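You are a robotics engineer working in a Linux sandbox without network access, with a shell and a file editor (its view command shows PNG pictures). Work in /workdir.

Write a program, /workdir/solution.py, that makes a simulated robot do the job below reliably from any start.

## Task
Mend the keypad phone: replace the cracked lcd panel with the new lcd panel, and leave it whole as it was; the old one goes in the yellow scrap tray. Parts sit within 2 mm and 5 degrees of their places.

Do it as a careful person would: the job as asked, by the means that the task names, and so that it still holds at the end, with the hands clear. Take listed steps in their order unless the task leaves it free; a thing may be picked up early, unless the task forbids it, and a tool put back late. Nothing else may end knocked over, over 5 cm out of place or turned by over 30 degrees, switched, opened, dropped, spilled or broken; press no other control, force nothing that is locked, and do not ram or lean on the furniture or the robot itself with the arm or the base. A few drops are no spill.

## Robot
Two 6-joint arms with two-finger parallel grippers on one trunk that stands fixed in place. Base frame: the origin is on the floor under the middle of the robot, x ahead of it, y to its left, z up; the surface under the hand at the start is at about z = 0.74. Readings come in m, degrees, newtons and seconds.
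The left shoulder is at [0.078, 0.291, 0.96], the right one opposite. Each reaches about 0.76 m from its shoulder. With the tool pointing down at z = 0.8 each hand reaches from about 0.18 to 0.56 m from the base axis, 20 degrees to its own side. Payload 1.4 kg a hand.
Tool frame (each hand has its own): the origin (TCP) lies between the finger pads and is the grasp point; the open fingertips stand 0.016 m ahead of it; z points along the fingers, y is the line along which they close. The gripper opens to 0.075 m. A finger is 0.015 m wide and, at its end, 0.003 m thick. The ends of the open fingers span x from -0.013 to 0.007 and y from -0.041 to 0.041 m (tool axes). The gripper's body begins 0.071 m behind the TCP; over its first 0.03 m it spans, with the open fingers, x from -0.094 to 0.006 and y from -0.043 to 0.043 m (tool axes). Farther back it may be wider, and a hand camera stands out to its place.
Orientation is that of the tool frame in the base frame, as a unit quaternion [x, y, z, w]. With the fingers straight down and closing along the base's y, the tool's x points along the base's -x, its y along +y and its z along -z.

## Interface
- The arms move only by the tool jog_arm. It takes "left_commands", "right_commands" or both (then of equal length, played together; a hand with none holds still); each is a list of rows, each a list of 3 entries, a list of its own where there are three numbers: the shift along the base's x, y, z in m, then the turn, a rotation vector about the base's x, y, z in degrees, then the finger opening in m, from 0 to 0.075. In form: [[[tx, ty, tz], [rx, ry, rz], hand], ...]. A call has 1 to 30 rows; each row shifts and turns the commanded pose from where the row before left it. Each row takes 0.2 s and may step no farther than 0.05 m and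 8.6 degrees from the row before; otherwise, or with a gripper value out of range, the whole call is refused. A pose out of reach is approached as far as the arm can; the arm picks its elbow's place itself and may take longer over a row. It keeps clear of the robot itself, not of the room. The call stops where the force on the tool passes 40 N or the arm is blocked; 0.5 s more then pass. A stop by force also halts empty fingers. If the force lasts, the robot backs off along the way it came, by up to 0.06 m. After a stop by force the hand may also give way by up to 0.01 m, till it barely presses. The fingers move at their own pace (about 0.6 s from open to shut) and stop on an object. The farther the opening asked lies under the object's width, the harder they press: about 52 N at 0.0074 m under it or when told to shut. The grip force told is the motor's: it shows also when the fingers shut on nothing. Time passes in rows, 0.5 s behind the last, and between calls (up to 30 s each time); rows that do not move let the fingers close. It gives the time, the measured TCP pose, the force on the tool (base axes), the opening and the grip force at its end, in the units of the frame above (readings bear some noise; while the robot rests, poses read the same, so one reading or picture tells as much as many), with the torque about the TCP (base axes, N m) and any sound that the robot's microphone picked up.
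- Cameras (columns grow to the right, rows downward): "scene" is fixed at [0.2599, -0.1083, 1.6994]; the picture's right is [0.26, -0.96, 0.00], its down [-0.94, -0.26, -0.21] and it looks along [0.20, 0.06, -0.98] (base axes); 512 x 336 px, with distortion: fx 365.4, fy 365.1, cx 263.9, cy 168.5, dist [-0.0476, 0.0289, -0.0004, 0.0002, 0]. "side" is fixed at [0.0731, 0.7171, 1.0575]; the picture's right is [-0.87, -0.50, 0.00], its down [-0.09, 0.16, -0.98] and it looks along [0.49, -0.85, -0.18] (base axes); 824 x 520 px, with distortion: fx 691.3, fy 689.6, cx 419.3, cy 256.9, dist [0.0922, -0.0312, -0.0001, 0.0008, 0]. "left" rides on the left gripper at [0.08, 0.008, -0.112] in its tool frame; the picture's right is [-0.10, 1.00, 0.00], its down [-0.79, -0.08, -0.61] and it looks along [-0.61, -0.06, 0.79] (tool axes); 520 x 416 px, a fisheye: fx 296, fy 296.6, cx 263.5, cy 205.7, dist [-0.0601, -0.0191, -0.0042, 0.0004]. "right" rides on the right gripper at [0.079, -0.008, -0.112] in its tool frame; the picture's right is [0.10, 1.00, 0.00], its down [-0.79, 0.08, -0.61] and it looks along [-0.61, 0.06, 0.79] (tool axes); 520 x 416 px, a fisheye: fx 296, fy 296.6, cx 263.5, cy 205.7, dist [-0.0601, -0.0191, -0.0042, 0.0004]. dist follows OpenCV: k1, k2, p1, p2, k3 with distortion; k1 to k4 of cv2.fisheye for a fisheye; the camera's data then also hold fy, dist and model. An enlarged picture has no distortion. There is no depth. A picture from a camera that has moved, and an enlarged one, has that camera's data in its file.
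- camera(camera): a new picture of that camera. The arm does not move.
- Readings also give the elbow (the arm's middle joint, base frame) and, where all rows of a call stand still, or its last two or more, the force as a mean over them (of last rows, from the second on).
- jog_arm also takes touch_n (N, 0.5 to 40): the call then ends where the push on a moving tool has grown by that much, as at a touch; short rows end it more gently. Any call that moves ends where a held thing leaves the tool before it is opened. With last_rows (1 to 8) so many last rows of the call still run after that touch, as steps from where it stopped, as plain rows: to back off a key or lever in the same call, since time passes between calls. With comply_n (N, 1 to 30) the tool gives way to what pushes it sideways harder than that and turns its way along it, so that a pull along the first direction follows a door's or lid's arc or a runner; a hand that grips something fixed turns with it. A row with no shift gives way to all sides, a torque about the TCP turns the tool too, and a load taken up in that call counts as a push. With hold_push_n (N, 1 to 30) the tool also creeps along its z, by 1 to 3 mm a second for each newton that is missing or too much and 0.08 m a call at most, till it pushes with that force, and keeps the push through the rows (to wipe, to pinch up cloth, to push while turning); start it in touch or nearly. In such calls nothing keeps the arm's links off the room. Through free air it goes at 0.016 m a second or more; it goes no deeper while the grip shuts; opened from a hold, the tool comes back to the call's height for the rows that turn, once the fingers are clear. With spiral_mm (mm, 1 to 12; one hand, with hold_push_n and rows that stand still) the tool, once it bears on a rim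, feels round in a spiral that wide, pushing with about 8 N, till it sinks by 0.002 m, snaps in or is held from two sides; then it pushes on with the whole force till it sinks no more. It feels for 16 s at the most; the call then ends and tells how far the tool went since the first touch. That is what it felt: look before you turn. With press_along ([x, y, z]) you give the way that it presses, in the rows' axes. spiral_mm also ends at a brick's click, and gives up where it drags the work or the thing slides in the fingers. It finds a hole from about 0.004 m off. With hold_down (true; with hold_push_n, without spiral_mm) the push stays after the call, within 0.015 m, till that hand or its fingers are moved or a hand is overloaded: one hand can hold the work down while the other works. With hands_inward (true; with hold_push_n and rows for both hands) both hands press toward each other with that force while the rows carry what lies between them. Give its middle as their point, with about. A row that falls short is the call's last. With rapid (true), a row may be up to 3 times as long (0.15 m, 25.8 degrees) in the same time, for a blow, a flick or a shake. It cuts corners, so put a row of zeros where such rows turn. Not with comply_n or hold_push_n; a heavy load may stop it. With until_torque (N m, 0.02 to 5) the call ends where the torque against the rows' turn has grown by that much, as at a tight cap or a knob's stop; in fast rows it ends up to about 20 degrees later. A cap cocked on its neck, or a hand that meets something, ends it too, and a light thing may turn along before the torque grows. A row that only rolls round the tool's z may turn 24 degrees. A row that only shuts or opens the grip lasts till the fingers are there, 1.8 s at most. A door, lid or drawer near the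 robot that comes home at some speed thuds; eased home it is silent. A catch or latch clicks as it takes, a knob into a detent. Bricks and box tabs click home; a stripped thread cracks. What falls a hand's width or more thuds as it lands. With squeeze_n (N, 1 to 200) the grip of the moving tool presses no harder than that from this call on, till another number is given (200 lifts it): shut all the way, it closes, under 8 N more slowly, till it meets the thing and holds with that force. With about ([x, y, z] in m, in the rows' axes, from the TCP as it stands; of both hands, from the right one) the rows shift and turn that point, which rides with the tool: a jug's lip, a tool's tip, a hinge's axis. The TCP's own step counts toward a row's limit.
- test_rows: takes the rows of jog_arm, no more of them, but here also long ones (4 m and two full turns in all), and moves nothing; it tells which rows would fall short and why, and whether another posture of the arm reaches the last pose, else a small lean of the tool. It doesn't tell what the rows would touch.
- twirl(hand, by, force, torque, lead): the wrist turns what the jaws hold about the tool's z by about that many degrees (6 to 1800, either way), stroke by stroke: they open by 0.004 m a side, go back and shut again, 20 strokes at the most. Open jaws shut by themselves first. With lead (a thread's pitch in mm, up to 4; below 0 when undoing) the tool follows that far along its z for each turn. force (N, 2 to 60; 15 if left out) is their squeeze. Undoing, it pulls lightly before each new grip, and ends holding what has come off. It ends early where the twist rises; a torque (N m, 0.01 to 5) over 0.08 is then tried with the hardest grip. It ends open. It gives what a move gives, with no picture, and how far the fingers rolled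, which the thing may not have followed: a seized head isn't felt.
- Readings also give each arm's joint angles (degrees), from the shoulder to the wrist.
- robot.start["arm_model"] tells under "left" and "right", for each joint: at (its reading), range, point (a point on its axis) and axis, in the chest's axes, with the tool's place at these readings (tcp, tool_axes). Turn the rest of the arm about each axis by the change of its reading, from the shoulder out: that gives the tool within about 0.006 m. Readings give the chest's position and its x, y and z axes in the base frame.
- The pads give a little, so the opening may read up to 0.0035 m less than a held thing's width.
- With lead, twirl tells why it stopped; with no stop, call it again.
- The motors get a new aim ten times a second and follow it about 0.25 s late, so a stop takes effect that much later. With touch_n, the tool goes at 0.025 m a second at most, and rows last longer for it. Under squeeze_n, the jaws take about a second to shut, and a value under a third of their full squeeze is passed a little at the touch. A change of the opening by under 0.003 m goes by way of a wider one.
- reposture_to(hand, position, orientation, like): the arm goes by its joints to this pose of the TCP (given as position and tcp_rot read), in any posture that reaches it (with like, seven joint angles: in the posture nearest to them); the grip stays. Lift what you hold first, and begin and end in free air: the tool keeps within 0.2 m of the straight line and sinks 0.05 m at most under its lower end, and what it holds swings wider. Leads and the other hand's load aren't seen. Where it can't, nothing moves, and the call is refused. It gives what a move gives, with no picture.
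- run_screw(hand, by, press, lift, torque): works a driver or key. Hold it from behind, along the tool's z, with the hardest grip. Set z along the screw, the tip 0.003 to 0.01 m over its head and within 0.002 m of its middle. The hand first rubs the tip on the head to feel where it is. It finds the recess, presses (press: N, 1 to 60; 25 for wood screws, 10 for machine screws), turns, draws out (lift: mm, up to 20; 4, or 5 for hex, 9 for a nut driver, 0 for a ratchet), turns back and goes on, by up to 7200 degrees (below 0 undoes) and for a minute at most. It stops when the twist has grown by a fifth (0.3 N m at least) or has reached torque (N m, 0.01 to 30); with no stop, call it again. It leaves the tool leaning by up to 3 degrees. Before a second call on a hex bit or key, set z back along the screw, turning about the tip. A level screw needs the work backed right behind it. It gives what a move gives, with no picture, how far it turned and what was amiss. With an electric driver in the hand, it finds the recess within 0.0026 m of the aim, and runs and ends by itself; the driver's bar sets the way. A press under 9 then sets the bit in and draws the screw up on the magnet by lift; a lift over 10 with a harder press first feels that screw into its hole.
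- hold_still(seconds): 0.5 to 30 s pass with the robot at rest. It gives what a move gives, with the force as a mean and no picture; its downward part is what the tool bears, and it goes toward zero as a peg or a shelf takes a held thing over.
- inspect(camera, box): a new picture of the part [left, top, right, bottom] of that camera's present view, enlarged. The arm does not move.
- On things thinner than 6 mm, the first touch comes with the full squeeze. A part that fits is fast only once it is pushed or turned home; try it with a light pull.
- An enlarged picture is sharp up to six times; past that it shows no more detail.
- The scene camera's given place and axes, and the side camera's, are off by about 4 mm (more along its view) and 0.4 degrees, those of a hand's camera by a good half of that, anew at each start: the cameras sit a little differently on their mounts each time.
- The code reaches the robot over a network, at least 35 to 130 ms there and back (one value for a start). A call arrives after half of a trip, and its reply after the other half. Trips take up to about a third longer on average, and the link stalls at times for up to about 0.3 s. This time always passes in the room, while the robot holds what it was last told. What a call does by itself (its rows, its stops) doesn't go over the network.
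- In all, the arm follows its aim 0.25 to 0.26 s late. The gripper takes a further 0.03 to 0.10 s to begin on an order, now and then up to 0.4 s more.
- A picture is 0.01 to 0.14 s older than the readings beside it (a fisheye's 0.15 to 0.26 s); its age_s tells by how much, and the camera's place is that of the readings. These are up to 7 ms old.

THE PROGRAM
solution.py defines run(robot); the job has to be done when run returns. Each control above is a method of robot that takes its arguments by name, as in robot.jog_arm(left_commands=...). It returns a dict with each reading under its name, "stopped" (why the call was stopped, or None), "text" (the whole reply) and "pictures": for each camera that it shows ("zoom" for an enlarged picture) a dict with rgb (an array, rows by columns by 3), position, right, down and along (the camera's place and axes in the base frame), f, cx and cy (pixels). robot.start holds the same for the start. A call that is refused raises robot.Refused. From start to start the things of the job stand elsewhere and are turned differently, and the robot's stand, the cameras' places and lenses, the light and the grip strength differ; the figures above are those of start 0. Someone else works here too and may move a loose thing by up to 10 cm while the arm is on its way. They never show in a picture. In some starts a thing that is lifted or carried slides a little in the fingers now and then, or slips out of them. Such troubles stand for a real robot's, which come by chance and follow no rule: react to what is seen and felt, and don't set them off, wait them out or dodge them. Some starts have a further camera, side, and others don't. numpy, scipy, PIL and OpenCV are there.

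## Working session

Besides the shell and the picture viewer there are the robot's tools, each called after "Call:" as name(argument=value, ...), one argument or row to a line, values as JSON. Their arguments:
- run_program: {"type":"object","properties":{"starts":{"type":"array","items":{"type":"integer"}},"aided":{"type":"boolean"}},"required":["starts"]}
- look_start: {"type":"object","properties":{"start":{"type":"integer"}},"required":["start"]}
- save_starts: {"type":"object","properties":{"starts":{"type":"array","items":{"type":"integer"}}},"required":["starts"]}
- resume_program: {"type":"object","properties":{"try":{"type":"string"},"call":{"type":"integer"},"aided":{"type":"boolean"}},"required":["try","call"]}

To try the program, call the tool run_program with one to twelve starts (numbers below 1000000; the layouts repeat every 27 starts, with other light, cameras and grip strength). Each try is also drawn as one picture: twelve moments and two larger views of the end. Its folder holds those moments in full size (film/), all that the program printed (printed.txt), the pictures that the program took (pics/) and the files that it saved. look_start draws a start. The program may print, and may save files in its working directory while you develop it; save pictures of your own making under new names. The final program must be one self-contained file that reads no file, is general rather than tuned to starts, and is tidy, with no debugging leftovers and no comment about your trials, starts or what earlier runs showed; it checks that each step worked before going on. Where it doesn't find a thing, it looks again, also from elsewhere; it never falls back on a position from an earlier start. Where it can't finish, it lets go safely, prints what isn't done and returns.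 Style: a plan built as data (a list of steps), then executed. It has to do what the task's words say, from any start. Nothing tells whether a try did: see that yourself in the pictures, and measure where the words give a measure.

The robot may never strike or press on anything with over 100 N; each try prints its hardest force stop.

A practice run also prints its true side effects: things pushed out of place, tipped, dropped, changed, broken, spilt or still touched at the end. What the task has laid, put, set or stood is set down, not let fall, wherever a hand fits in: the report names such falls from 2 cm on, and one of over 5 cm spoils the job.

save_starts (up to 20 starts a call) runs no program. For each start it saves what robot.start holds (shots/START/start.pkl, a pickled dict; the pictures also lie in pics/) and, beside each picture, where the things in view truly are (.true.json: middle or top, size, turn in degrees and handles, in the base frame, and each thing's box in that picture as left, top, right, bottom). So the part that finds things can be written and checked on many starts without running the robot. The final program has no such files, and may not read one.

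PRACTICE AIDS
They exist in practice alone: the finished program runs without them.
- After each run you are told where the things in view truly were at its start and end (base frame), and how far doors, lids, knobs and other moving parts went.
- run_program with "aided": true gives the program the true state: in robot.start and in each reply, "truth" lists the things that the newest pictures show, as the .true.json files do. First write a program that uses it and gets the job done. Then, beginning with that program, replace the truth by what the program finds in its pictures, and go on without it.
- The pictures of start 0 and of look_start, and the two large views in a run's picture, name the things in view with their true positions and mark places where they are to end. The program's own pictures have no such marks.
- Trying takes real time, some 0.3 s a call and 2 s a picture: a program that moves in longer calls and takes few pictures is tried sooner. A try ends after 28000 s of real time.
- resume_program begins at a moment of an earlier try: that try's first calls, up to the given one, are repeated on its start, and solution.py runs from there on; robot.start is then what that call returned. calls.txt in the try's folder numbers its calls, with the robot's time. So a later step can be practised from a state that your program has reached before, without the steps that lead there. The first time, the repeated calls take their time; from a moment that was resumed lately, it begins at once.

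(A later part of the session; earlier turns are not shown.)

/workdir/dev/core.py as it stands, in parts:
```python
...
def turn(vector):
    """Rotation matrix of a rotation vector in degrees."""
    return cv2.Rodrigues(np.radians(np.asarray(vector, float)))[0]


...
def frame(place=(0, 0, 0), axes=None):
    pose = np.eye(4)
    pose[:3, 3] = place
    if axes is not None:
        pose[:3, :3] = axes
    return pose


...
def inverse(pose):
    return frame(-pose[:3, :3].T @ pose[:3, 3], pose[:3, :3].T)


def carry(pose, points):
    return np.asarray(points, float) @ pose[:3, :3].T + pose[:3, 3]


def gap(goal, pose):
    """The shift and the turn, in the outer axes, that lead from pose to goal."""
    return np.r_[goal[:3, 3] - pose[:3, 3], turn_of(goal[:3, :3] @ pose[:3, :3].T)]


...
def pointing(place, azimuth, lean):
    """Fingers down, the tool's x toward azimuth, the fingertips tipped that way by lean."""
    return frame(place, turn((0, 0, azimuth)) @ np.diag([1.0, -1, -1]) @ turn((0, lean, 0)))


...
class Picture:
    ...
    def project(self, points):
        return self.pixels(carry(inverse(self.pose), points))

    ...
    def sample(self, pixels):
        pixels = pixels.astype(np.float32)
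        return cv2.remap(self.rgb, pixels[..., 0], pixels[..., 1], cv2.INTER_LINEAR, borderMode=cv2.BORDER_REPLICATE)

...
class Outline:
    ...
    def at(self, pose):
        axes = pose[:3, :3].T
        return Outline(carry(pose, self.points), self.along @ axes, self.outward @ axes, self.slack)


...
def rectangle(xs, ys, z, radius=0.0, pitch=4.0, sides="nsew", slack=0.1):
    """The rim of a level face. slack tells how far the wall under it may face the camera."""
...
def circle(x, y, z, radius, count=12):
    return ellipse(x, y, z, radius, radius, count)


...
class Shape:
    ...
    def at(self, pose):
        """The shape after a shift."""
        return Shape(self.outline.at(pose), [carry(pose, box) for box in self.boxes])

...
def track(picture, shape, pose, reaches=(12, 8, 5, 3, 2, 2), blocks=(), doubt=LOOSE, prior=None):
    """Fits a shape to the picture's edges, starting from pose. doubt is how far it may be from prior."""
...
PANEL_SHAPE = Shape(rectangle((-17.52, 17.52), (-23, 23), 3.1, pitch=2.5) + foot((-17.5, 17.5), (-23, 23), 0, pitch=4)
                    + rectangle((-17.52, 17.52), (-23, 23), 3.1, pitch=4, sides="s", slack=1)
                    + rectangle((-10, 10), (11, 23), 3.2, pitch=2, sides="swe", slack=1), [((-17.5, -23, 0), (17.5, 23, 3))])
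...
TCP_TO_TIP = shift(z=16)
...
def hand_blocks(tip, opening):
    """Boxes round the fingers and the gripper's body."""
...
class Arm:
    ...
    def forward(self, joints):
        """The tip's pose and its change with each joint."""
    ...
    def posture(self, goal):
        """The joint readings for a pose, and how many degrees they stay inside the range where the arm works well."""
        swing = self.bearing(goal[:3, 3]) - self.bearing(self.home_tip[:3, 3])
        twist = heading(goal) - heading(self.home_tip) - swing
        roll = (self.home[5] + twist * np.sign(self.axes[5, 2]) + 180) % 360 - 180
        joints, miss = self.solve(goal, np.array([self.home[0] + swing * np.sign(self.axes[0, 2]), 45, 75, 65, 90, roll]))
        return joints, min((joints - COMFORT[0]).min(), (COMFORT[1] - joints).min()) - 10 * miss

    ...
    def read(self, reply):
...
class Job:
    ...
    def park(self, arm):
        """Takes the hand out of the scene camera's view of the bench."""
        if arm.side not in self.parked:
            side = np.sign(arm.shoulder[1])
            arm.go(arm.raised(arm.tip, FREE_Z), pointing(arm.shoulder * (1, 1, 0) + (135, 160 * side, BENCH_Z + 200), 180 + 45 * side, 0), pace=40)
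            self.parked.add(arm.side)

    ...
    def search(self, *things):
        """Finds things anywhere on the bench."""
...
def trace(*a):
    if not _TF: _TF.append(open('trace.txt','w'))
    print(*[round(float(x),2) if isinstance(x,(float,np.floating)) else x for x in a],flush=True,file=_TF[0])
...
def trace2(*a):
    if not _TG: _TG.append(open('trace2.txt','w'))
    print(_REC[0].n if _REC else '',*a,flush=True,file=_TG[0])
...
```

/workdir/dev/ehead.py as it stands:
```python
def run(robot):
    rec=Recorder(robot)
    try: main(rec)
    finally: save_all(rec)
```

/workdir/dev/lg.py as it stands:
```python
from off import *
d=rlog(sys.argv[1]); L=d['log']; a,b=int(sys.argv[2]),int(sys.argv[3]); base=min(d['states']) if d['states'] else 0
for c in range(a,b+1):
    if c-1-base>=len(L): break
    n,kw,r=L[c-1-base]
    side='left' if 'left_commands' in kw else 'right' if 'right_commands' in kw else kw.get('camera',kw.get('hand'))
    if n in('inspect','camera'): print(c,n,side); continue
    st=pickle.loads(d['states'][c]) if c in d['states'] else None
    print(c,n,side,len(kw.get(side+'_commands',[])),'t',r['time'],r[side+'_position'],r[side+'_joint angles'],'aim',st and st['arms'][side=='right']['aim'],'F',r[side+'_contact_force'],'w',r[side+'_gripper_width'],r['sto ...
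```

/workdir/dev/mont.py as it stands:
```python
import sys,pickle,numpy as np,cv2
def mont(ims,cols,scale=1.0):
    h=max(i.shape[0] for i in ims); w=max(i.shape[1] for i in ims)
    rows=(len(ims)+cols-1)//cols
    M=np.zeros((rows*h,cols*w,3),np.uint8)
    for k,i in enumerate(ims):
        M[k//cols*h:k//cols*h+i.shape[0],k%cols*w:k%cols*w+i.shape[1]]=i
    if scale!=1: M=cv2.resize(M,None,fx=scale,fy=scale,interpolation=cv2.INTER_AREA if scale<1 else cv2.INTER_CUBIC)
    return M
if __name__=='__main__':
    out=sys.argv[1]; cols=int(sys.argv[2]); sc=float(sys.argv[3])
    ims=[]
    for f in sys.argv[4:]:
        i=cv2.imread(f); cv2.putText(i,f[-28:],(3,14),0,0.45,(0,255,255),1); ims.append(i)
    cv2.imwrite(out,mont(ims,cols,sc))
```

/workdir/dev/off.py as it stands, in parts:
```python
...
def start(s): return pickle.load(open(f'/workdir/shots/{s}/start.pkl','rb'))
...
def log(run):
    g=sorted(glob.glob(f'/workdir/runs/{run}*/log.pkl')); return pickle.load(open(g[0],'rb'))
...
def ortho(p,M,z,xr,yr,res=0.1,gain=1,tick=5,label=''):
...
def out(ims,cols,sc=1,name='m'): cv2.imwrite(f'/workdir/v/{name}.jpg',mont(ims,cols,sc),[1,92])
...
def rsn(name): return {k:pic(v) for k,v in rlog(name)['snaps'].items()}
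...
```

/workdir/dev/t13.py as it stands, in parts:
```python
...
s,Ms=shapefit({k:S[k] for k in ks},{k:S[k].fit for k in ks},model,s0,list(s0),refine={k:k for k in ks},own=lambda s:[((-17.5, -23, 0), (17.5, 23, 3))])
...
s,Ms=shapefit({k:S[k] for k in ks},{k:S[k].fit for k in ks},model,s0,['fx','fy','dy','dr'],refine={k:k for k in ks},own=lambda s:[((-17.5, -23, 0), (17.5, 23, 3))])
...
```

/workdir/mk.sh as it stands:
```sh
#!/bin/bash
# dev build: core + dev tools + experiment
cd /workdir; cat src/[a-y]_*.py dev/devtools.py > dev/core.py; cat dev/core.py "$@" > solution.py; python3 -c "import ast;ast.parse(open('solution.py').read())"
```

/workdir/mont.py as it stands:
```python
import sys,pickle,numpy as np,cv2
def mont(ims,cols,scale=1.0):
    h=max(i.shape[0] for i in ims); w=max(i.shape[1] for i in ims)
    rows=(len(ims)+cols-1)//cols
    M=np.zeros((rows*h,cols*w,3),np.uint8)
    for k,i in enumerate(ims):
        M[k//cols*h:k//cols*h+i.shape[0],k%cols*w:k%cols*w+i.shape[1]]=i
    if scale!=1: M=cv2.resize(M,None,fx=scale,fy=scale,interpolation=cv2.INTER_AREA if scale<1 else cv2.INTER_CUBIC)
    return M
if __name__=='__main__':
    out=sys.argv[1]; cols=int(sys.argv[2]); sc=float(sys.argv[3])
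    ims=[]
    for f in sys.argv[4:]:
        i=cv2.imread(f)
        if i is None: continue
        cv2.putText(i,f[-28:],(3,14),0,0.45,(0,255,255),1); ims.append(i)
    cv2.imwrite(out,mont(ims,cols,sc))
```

```bash
cd /workdir/dev; sed -n 22,30p ../runs/032_start21/trace.txt | cut -c1-180; python3 lg.py 032_start21 33 40 | cut -c1-230; grep -a "^\(2[89]\|3[0-9]\) " ../runs/032_start21/trace2.txt | cut -c1-200; cat > t28.py <<'X'
from off import *
import re
for run in sys.argv[1:]:
  for f in sorted(glob.glob(f'/workdir/runs/{run}_*')):
    ns=[int(l.split()[0]) for l in open(f+'/trace2.txt') if 'pulse' in l]
    runs=[];a=ns[0]
    for p,q in zip(ns,ns[1:]+[9999]):
        if q!=p+1:
            if p-a+1>=7: runs.append((a,p))
            a=q
    ctx=[]
    L=open(f+'/trace.txt',errors='ignore').read().split('\n')
    for a,b in runs:
        last=''
        for l in L:
            m=re.match(r'(PICK|SET DOWN|FIT) (\w+).* n (\d+)$',l)
            if m and int(m[3])<a: last=m[1]+' '+m[2]
        ctx.append(f'{a}-{b} {last}')
    print(f.split('_')[-1],len(ns),ctx)
X
python3 t28.py 032
```

```text
  [call 26] None pop
  load cover 0.79 77 w 47.5 moved [-0.11  0.34 -0.58  0.27 -0.06 -0.18] held [ 0.09  1.19  2.43  0.14 -0.08  0.21]
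SET DOWN cover [310.00 188.00 740.00] n 27
  load cover 0.89 80 w 47.2 moved [ 0.10 -0.07  0.08 -0.34  0.21  0.19] held [-0.03  1.25  2.37  0.47 -0.29 -0.01]
   land 10.7 10.7 sank 11.89 ahead [ 0.01  1.64  0.25 -0.36 -0.02 -0.00] lag 1.38 push 0.55 F [-1.90  1.50  6.10]
   land 10.7 14.7 sank 11.99 ahead [-0.01  2.43  0.38 -0.54  0.01 -0.01] lag 1.38 push 0.55 F [-2.50  1.70 11.80]
  [call 36] stopped in row 1 (left hand): the force on the tool passed its limit at 40 N (the readings are from after the stop); the commanded pose is now the measured one None
TROUBLE take off the cover the left arm was stopped: stopped in row 1 (left hand): the force on the tool passed its limit at 40 N (the readings are from after the stop); the comman
===== take off the rear housing n 39
33 jog_arm left 2 t 54.3 [0.318, 0.1941, 0.7648] [15.6, 20.6, 0.0, 135.4, 24.6, 93.2, 107.0] aim [ 15.75  20.83 135.33  24.79  93.15 107.04] F [-0.5, 1.0, 0.6] w 0.0472  []
34 jog_arm left 11 t 57.1 [0.3094, 0.1966, 0.7536] [15.6, 23.3, 0.0, 135.2, 25.0, 93.2, 107.0] aim [ 15.61  24.77 135.31  24.74  93.15 107.09] F [-1.9, 1.5, 6.1] w 0.0472  []
35 jog_arm left 5 t 58.8 [0.3093, 0.1964, 0.7535] [15.6, 23.4, 0.0, 135.1, 25.2, 93.2, 107.0] aim [ 15.61  25.66 135.31  24.74  93.15 107.09] F [-2.5, 1.7, 11.8] w 0.0472  []
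36 jog_arm left 2 t 59.6 [0.3104, 0.1961, 0.7517] [15.5, 24.0, 0.0, 135.0, 24.6, 93.0, 107.0] aim [ 15.49  23.97 135.00  24.61  93.01 106.99] F [-0.7, 0.5, -0.6] w 0.0613 stopped in row 1 (left hand): the force on the tool passed 
37 reposture_to left 0 t 60.4 [0.3108, 0.196, 0.7518] [15.5, 23.9, 0.0, 135.0, 24.5, 93.0, 107.0] aim [ 15.51  23.08 134.84  24.72  92.95 107.08] F [0.5, -0.3, -1.9] w 0.0613  []
38 jog_arm left 1 t 61.3 [0.3109, 0.196, 0.7518] [15.5, 23.9, 0.0, 135.0, 24.5, 93.0, 107.0] aim [ 15.51  23.08 134.84  24.72  92.95 107.08] F [0.2, -0.4, -1.3] w 0.0691  []
39 jog_arm left 10 t 63.9 [0.3138, 0.1952, 0.8032] [15.5, 14.4, 0.0, 131.7, 36.8, 93.0, 106.9] aim [ 15.51  14.50 132.02  36.66  92.97 107.08] F [0.7, 1.1, -0.9] w 0.0691  []
40 jog_arm left 18 t 68.2 [0.5342, 0.0946, 0.8221] [19.7, 67.4, 0.0, 35.7, 80.7, 92.6, 111.0] aim [ 19.80  66.82  36.74  79.82  92.65 110.90] F [1.9, -1.3, 0.9] w 0.0752  []
29    go [ 0.06  0.09 -0.50  0.03  0.17  0.03] [-0.99 -1.00 -0.05  1.00 -1.00 -1.00] [-0.02 -0.04 -0.15  0.05 -0.08  0.07] [0.33 1.39 1.07 1.09 0.84 0.94]
31    pulse [-2.44  8.28 14.21 -2.50 -1.26  0.26] [ 0.32  2.91  0.00 -0.33  0.59  0.29] [ 0.05  2.26 -0.03 -0.21  0.22  0.01]
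32    pulse [-0.18  1.47  3.67 -0.61 -0.50  0.21] [ 0.25  0.75  0.00 -0.23  0.32  0.28] [ 0.41  1.40 -0.02 -0.31  0.39  0.31]
33    pulse [ 0.09 -2.47 -2.88  0.31  0.16  0.10] [-0.18 -0.59  0.00  0.00 -0.10 -0.19] [-0.40 -1.04 -0.02 -0.06 -0.10 -0.12]
39    go [ 0.01  0.30  0.45 -0.25  0.01  0.09] [-0.00 -1.00 -1.00  1.00  0.00  0.00] [ 0.02 -0.20 -0.15  0.10 -0.06  0.09] [0.33 1.38 1.07 1.09 0.80 0.94]
start0 78 ['147-153 FIT new', '234-240 FIT cover', '245-251 FIT cover']
start1 49 ['112-121 SET DOWN cracked', '173-179 FIT new']
start11 73 ['149-155 FIT new', '210-216 FIT rear']
start12 76 ['236-242 FIT rear', '265-271 FIT cover']
start15 79 ['204-210 FIT rear']
start21 107 ['132-141 PICK new', '143-152 PICK new', '154-163 PICK new', '175-184 SET DOWN new', '202-210 PICK new', '212-221 PICK new']
start3 24 []
start5 98 ['205-211 FIT board', '227-236 PICK rear', '289-295 FIT cover']
start6 85 []
start7 81 ['198-204 FIT board', '206-212 FIT board', '266-272 FIT cover']
start8 79 ['161-167 FIT new', '198-204 FIT board', '256-262 FIT cover']
start9 38 ['139-145 FIT new']
```

```bash
cd /workdir; cat > dev/e12.py <<'X'
def main(robot):
    job=robot.job=Job(robot)
    for a in job.arms: job.park(a)
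    a=job.arms[1]; to=inverse(TCP_TO_TIP)
    def test(a,J):
        poses=[a.forward(j)[0]@to for j in (a.aim,*J)]
        rows=[[(s[:3]/1000).tolist(),s[3:].tolist(),0.05] for s in (gap(q,p) for p,q in zip(poses,poses[1:]))]
        return robot.test_rows(**{a.side+'_commands':rows})
    first=True
    for a in job.arms[::-1]:
      sg=np.sign(a.shoulder[1])
      for lean,az in ((0,0),(-35,0),(-35,35),(-35,-35),(15,90),(15,-90),(0,90),(0,-90)):
        for z in (745,850):
          o=[]
          for r in (300,360,420,480):
            J=[]
            for b in np.arange(20,92,3):
                d=-sg*b; pl=a.shoulder*(1,1,0)+turn((0,0,d))@(r,0,0)+(0,0,z)
                J.append(a.posture(pointing(pl,d+180+az,lean))[0])
            t=test(a,J)
            if first: trace({k:v for k,v in t.items() if k!='pictures'}); first=False
            import re
            m=re.search(r'rows? (\d+)[^.]*?(body|other|reach|posture|itself)',t['text'])
            o.append((r,m[2],20+3*(int(m[1])-1),np.round(J[int(m[1])-1]).tolist()) if m else (r,'ok'))
          trace(a.side,lean,az,z,o)
X
./mk.sh dev/ehead.py dev/e12.py
```

```text
(no output)
```

Call:
run_program(
  starts=[21],
)

```text
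start 21: the program ran to its end; ended at 18 s after 130 calls; force stops 0; side effects: none; picture: runs/033_start21/film.png
truly, at the start (base frame, m): new lcd panel middle [0.585, -0.036, 0.742], turned -111.0 degrees; front housing middle [0.53, 0.092, 0.768], turned -90.0 degrees; rear housing middle [0.53, 0.092, 0.772], turned -90.0 degrees; red back cover middle [0.53, 0.092, 0.777], turned -90.0 degrees; scrap tray top [0.391, 0.053, 0.744], turned 24.0 degrees; yellow scrap tray middle [0.391, 0.053, 0.752], turned 24.0 degrees; purple cell middle [0.455, -0.233, 0.772], turned 98.0 degrees; purple cell middle [0.455, -0.283, 0.772], turned 145.0 degrees; purple cell middle [0.505, -0.233, 0.772], turned -90.0 degrees; purple cell middle [0.505, -0.283, 0.772], turned -43.0 degrees; purple cell middle [0.455, -0.333, 0.772], turned -168.0 degrees; purple cell middle [0.505, -0.333, 0.772], turned 4.0 degrees; purple cell middle [0.455, -0.383, 0.772], turned -121.0 degrees
truly, at the end (base frame, m): new lcd panel middle [0.585, -0.036, 0.742], turned -111.0 degrees; front housing middle [0.53, 0.092, 0.768], turned -90.0 degrees; rear housing middle [0.53, 0.092, 0.772], turned -90.0 degrees; red back cover middle [0.53, 0.092, 0.777], turned -90.0 degrees; scrap tray top [0.391, 0.053, 0.744], turned 24.0 degrees; purple cell middle [0.455, -0.383, 0.772], turned -121.0 degrees; purple cell middle [0.455, -0.333, 0.772], turned -168.0 degrees; purple cell middle [0.455, -0.283, 0.772], turned 145.0 degrees; purple cell middle [0.505, -0.383, 0.772], turned 51.0 degrees; power bank base middle [0.515, -0.503, 0.794], turned -90.0 degrees; purple cell middle [0.505, -0.333, 0.772], turned 4.0 degrees; purple cell middle [0.455, -0.233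, 0.772], turned 98.0 degrees; purple cell middle [0.505, -0.283, 0.772], turned -43.0 degrees; purple cell middle [0.505, -0.233, 0.772], turned -90.0 degrees
```

```bash
cd /workdir; head -1 runs/033_start21/trace.txt | cut -c1-900; tail -n +2 runs/033_start21/trace.txt | sed 's/np.int64//g; s/\.0//g' | cut -c1-260 | head -17
```

```text
{'stopped': None, 'text': "right hand would fall short: row 14, 15, 16, 17, 18, 19, 20, 21, 22, 23, 24 (row 14: the arm would meet the robot's body; short by 0.008 m and 2.0 degrees; no clear posture reaches the last pose from here)", 'right hand would fall short': "row 14, 15, 16, 17, 18, 19, 20, 21, 22, 23, 24 (row 14: the arm would meet the robot's body; short by 0.008 m and 2.0 degrees; no clear posture reaches the last pose from here)"}
right 0 0 745 [(300, 'body', 59, [59, 34, 115, 31, 90, 0]), (360, 'body', 65, [65, 43, 97, 40, 90, 0]), (420, 'body', 68, [68, 55, 74, 51, 90, 0]), (480, 'body', 71, [71, 74, 37, 69, 90, 0])]
right 0 0 850 [(300, 'body', 65, [65, 21, 107, 53, 90, 0]), (360, 'body', 68, [68, 33, 88, 59, 90, 0]), (420, 'body', 71, [71, 47, 64, 69, 90, 0]), (480, 'body', 74, [74, 70, 19, 90, 90, 0])]
right -35 0 745 [(300, 'body', 20, [20, 16, 155, -26, 90, 0]), (360, 'body', 59, [59, 24, 141, -20, 90, 0]), (420, 'body', 65, [65, 32, 126, -13, 90, 0]), (480, 'body', 71, [71, 41, 109, -4, 90, 0])]
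right -35 0 850 [(300, 'body', 62, [62, -10, 146, 9, 90, 0]), (360, 'body', 68, [68, 4, 133, 8, 90, 0]), (420, 'body', 71, [71, 16, 119, 11, 90, 0]), (480, 'body', 74, [74, 27, 102, 16, 90, 0])]
right -35 35 745 [(300, 'body', 59, [50, 18, 149, -14, 66, -38]), (360, 'body', 65, [58, 26, 135, -8, 67, -37]), (420, 'body', 68, [62, 34, 119, -1, 68, -36]), (480, 'body', 71, [66, 43, 102, 7, 68, -35])]
right -35 35 850 [(300, 'body', 62, [53, -5, 140, 18, 66, -38]), (360, 'body', 68, [61, 8, 127, 18, 67, -37]), (420, 'body', 71, [65, 20, 112, 20, 68, -36]), (480, 'body', 74, [69, 31, 95, 26, 68, -35])]
right -35 -35 745 [(300, 'body', 20, [29, 18, 149, -14, 114, 38]), (360, 'body', 44, [51, 26, 135, -8, 113, 37]), (420, 'body', 53, [59, 34, 119, -1, 112, 36]), (480, 'body', 59, [64, 43, 102, 7, 112, 35])]
right -35 -35 850 [(300, 'body', 65, [74, -5, 140, 18, 114, 38]), (360, 'body', 68, [75, 8, 127, 18, 113, 37]), (420, 'body', 74, [80, 20, 112, 20, 112, 36]), (480, 'body', 74, [79, 31, 95, 26, 112, 35])]
right 15 90 745 [(300, 'body', 44, [61, 33, 123, 29, 104, -73]), (360, 'body', 53, [67, 41, 106, 36, 105, -76]), (420, 'body', 59, [71, 51, 87, 45, 105, -78]), (480, 'body', 62, [73, 64, 61, 58, 105, -79])]
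right 15 90 850 [(300, 'body', 65, [82, 17, 116, 51, 104, -73]), (360, 'body', 68, [82, 28, 100, 56, 105, -76]), (420, 'body', 74, [86, 41, 80, 63, 105, -78]), (480, 'other', 74, [85, 57, 51, 75, 105, -79])]
right 15 -90 745 [(300, 'body', 68, [51, 33, 123, 29, 76, 73]), (360, 'body', 74, [60, 41, 106, 36, 75, 76]), (420, 'body', 77, [65, 51, 87, 45, 75, 78]), (480, 'body', 80, [69, 64, 61, 58, 75, 79])]
right 15 -90 850 [(300, 'body', 68, [51, 17, 116, 51, 76, 73]), (360, 'body', 71, [57, 28, 100, 56, 75, 76]), (420, 'body', 74, [62, 41, 80, 63, 75, 78]), (480, 'body', 77, [66, 57, 51, 75, 75, 79])]
right 0 90 745 [(300, 'body', 47, [55, 27, 126, 26, 90, -82]), (360, 'body', 56, [63, 37, 110, 34, 90, -83]), (420, 'body', 62, [68, 47, 91, 43, 90, -84]), (480, 'body', 65, [70, 59, 66, 55, 90, -85])]
right 0 90 850 [(300, 'body', 65, [73, 12, 118, 50, 90, -82]), (360, 'body', 71, [78, 24, 101, 54, 90, -83]), (420, 'body', 74, [80, 37, 82, 61, 90, -84]), (480, 'body', 77, [82, 53, 54, 73, 90, -85])]
right 0 -90 745 [(300, 'body', 65, [57, 27, 126, 26, 90, 82]), (360, 'body', 71, [64, 37, 110, 34, 90, 83]), (420, 'body', 74, [68, 47, 91, 43, 90, 84]), (480, 'body', 77, [72, 60, 66, 55, 90, 85])]
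right 0 -90 850 [(300, 'body', 68, [60, 12, 118, 50, 90, 82]), (360, 'body', 71, [64, 24, 101, 54, 90, 83]), (420, 'body', 74, [68, 37, 82, 61, 90, 84]), (480, 'body', 77, [72, 53, 54, 73, 90, 85])]
left 0 0 745 [(300, 'body', 59, [59, 34, 115, 31, 90, -0]), (360, 'body', 65, [65, 43, 97, 40, 90, -0]), (420, 'body', 68, [68, 55, 74, 51, 90, -0]), (480, 'body', 71, [71, 74, 37, 69, 90, -0])]
```

```bash
cd /workdir/dev; cat > t29.py <<'X'
from off import *
import re
class R: pass
r=R(); r.start=start(21); j=Job(r); a=j.arms[1]
def pts(joints):
    pose,P=np.eye(4),[]
    for pivot,axis,angle in zip(a.pivots,a.axes,joints-a.home):
        P.append(carry(pose,pivot)); R_=turn(axis*angle); pose=pose@frame(pivot-R_@pivot,R_)
    t=pose@a.home_tip
    return P,t
for l in open('/workdir/runs/033_start21/trace.txt').read().split('\n')[1:17]:
    for m in re.finditer(r"\((\d+), 'body', (\d+), (\[.*?\])\)",l):
        P,t=pts(np.array(eval(m[3])))
        print(l[:18].ljust(18),m[1],m[2],'el',np.round(P[2]),'w1',np.round(P[3]),'w2',np.round(P[4]),'w3',np.round(P[5]),'g',np.round(carry(t,(0,0,-110))),'tip',np.round(t[:3,3]))
X
python3 t29.py | sed 's/\.00//g' | grep " 745 " | cut -c7-200
```

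```text
0 0 745 [(30 300 59 el [ 146 -156 1179] w1 [ 238   -4 1000] w2 [258  30 926] w3 [238  -4 890] g [215 -42 853] tip [215 -42 743]
0 0 745 [(30 360 65 el [ 145 -119 1153] w1 [ 231   66 1004] w2 [247 101 930] w3 [231  66 895] g [212  26 858] tip [212  26 748]
0 0 745 [(30 420 68 el [ 148  -81 1111] w1 [ 234  131 1004] w2 [249 167 930] w3 [234 131 895] g [218  90 858] tip [218  90 748]
0 0 745 [(30 480 71 el [ 149  -41 1033] w1 [ 231  195 1001] w2 [244 233 927] w3 [231 195 892] g [216 154 855] tip [216 154 745]
-35 0 745 [( 300 20 el [ 147 -268 1214] w1 [ 239 -235  981] w2 [ 309 -209  943] w3 [ 298 -213  892] g [ 284 -219  836] tip [ 343 -197  746]
-35 0 745 [( 360 59 el [ 126 -191 1201] w1 [188 -87 980] w2 [227 -23 942] w3 [220 -33 891] g [213 -46 835] tip [245   8 745]
-35 0 745 [( 420 65 el [ 128 -155 1184] w1 [190 -21 979] w2 [222  46 941] w3 [216  35 890] g [210  22 834] tip [237  79 744]
-35 0 745 [( 480 71 el [ 123 -117 1159] w1 [180  48 977] w2 [204 118 938] w3 [200 105 886] g [195  91 831] tip [215 149 740]
-35 35 745 [ 300 59 el [ 125 -222 1211] w1 [ 198 -135  986] w2 [243 -83 938] w3 [218 -89 891] g [ 219 -103  836] tip [214 -40 746]
-35 35 745 [ 360 65 el [ 132 -185 1197] w1 [204 -69 985] w2 [241 -11 937] w3 [218 -21 890] g [221 -36 835] tip [209  26 745]
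-35 35 745 [ 420 68 el [ 139 -152 1179] w1 [216  -7 988] w2 [249  55 941] w3 [228  44 894] g [232  30 838] tip [218  91 748]
-35 35 745 [ 480 71 el [ 141 -117 1153] w1 [219  56 987] w2 [247 120 940] w3 [227 107 893] g [231  93 837] tip [213 154 747]
-35 -35 745  300 20 el [ 149 -251 1211] w1 [ 248 -196  986] w2 [ 308 -162  938] w3 [ 297 -185  891] g [ 283 -182  835] tip [ 345 -199  746]
-35 -35 745  360 44 el [ 145 -195 1197] w1 [231 -88 985] w2 [275 -35 937] w3 [272 -60 890] g [258 -62 835] tip [320 -53 744]
-35 -35 745  420 53 el [ 146 -156 1179] w1 [231 -15 988] w2 [267  45 941] w3 [268  21 894] g [254  17 838] tip [314  37 748]
-35 -35 745  480 59 el [ 148 -120 1153] w1 [231  50 987] w2 [261 113 940] w3 [265  90 893] g [251  84 837] tip [309 109 747]
15 90 745 [( 300 44 el [ 139 -157 1181] w1 [214 -22 982] w2 [230   7 905] w3 [217 -34 874] g [253 -71 850] tip [272 -92 743]
15 90 745 [( 360 53 el [ 135 -122 1159] w1 [207  47 986] w2 [221  80 910] w3 [213  38 879] g [256   7 854] tip [280  -9 748]
15 90 745 [( 420 59 el [ 133  -87 1126] w1 [201 110 984] w2 [213 144 908] w3 [208 102 876] g [253  75 852] tip [278  61 746]
15 90 745 [( 480 62 el [ 135  -54 1076] w1 [204 171 984] w2 [214 205 908] w3 [211 163 876] g [257 139 852] tip [283 125 746]
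15 -90 745 [ 300 68 el [ 163 -173 1181] w1 [260 -53 982] w2 [281 -27 905] w3 [248 -55 874] g [199 -35 850] tip [173 -26 743]
15 -90 745 [ 360 74 el [ 157 -133 1159] w1 [248  26 986] w2 [266  57 910] w3 [238  26 879] g [188  41 854] tip [160  51 748]
15 -90 745 [ 420 77 el [ 155  -96 1126] w1 [243  93 984] w2 [258 125 908] w3 [233  92 876] g [182 104 852] tip [154 111 746]
15 -90 745 [ 480 80 el [ 152  -60 1076] w1 [236 160 984] w2 [249 193 908] w3 [226 158 876] g [175 167 852] tip [146 172 746]
0 90 745 [(3 300 47 el [ 140 -185 1195] w1 [ 235  -51 1004] w2 [258 -17 931] w3 [236 -49 895] g [268 -78 858] tip [269 -77 748]
0 90 745 [(3 360 56 el [ 141 -141 1171] w1 [225  23 998] w2 [242  57 923] w3 [224  21 889] g [260  -4 852] tip [259  -5 742]
0 90 745 [(3 420 62 el [ 140 -102 1140] w1 [218  91 998] w2 [232 126 923] w3 [217  89 889] g [256  68 852] tip [255  66 742]
0 90 745 [(3 480 65 el [ 144  -69 1096] w1 [ 225  152 1005] w2 [238 189 931] w3 [225 152 895] g [265 134 858] tip [265 134 748]
0 -90 745 [( 300 65 el [ 136 -183 1195] w1 [ 226  -45 1004] w2 [248 -10 931] w3 [227 -43 895] g [187 -24 858] tip [188 -22 748]
0 -90 745 [( 360 71 el [ 138 -139 1171] w1 [219  26 998] w2 [236  60 923] w3 [218  24 889] g [176  38 852] tip [175  36 742]
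0 -90 745 [( 420 74 el [ 140 -102 1140] w1 [218  91 998] w2 [232 126 923] w3 [217  89 889] g [175 101 852] tip [174  99 742]
0 -90 745 [( 480 77 el [ 137  -64 1092] w1 [209 158 997] w2 [221 195 922] w3 [208 157 887] g [165 166 850] tip [165 164 740]
```

```bash
cd /workdir/dev; cp -r ../src ../v/src_032; cat > t30.py <<'X'
from off import *
def tint(picture,pose):
    dot,ring=(picture.sample(picture.project(circle(0,-10.5,3,r,24).at(pose).points)[None])[0].mean(0) for r in (3,9))
    return np.log(dot[1]/dot[0]*ring[0]/ring[1])
o={'new panel':[], 'cracked panel':[]}
for f in sorted(glob.glob('/workdir/runs/03[02]_*')):
    for k,p in rsn(f.split('/')[-1]).items():
        if getattr(p,'part','') in o and k.endswith('see'):
            if track(p,PANEL_SHAPE,p.fit,(2,),hand_blocks(p.tip,p.width)).share>0.7: o[p.part].append(tint(p,p.fit))
for k,v in o.items(): print(k,len(v),np.sort(v)[:8],np.median(v),np.sort(v)[-8:])
X
python3 t30.py
```

```text
Traceback (most recent call last):
  File "/workdir/dev/t30.py", line 7, in <module>
    for k,p in rsn(f.split('/')[-1]).items():
               ~~~^^^^^^^^^^^^^^^^^^
  File "/workdir/dev/off.py", line 71, in rsn
    def rsn(name): return {k:pic(v) for k,v in rlog(name)['snaps'].items()}
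                                               ~~~~^^^^^^
  File "/workdir/dev/off.py", line 70, in rlog
    def rlog(name): return pickle.load(open(f'/workdir/runs/{name}/log.pkl','rb'))
                                       ~~~~^^^^^^^^^^^^^^^^^^^^^^^^^^^^^^^^^^^^^^
FileNotFoundError: [Errno 2] No such file or directory: '/workdir/runs/030_start0/log.pkl'
```

```bash
cd /workdir/dev; sed -i "s#runs/03\[02\]_\*')):#runs/03[02]_*/log.pkl')):#; s#f.split('/')\[-1\]#f.split('/')[-2]#" t30.py; python3 t30.py; du -sh /workdir/runs; df -h /workdir | tail -1
```

```text
new panel 86 [0.10 0.10 0.12 0.13 0.13 0.19 0.19 0.23] 1.2679697 [1.71 1.86 1.89 1.92 1.94 1.95 1.97 2.08]
cracked panel 68 [0.02 0.02 0.02 0.02 0.02 0.02 0.02 0.03] 0.054183446 [0.06 0.06 0.06 0.06 0.06 0.07 0.07 0.07]
3.3G	/workdir/runs
/dev/vda        252G  4.8G   77G   6% /
```

```bash
cd /workdir/dev; cat > t30.py <<'X'
from off import *
def tint(picture,pose):
    dot,face=(np.log(1+picture.sample(picture.project(carry(pose,points))[None])[0])@(-1,1,0) for points in (circle(0,-10.5,3,3).points, rectangle((-12,12),(-20,6),3).points))
    return np.median(dot)-np.median(face)
o={'new panel':[], 'cracked panel':[]}
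for f in sorted(glob.glob('/workdir/runs/03[02]_*/log.pkl')):
    for k,p in rsn(f.split('/')[-2]).items():
        if getattr(p,'part','') in o and k.endswith('see'):
            if track(p,PANEL_SHAPE,p.fit,(2,),hand_blocks(p.tip,p.width)).share>0.7:
                o[p.part].append(tint(p,p.fit))
                if p.part[0]=='c': last=p
for k,v in o.items(): print(k,len(v),np.round(np.sort(v)[:8],3).tolist(),np.median(v),np.round(np.sort(v)[-8:],3).tolist())
out([ortho(last,last.fit,3,(-22,22),(-27,27))],1)
X
python3 t30.py
```

```text
new panel 86 [0.099, 0.106, 0.14, 0.159, 0.162, 0.186, 0.2, 0.22] 1.2823049426078796 [1.684, 1.8, 1.847, 1.864, 1.869, 1.939, 1.976, 1.985]
cracked panel 68 [-0.004, -0.004, -0.003, -0.001, -0.001, -0.0, -0.0, 0.0] 0.007312178611755371 [0.022, 0.024, 0.025, 0.026, 0.026, 0.027, 0.028, 0.035]
```

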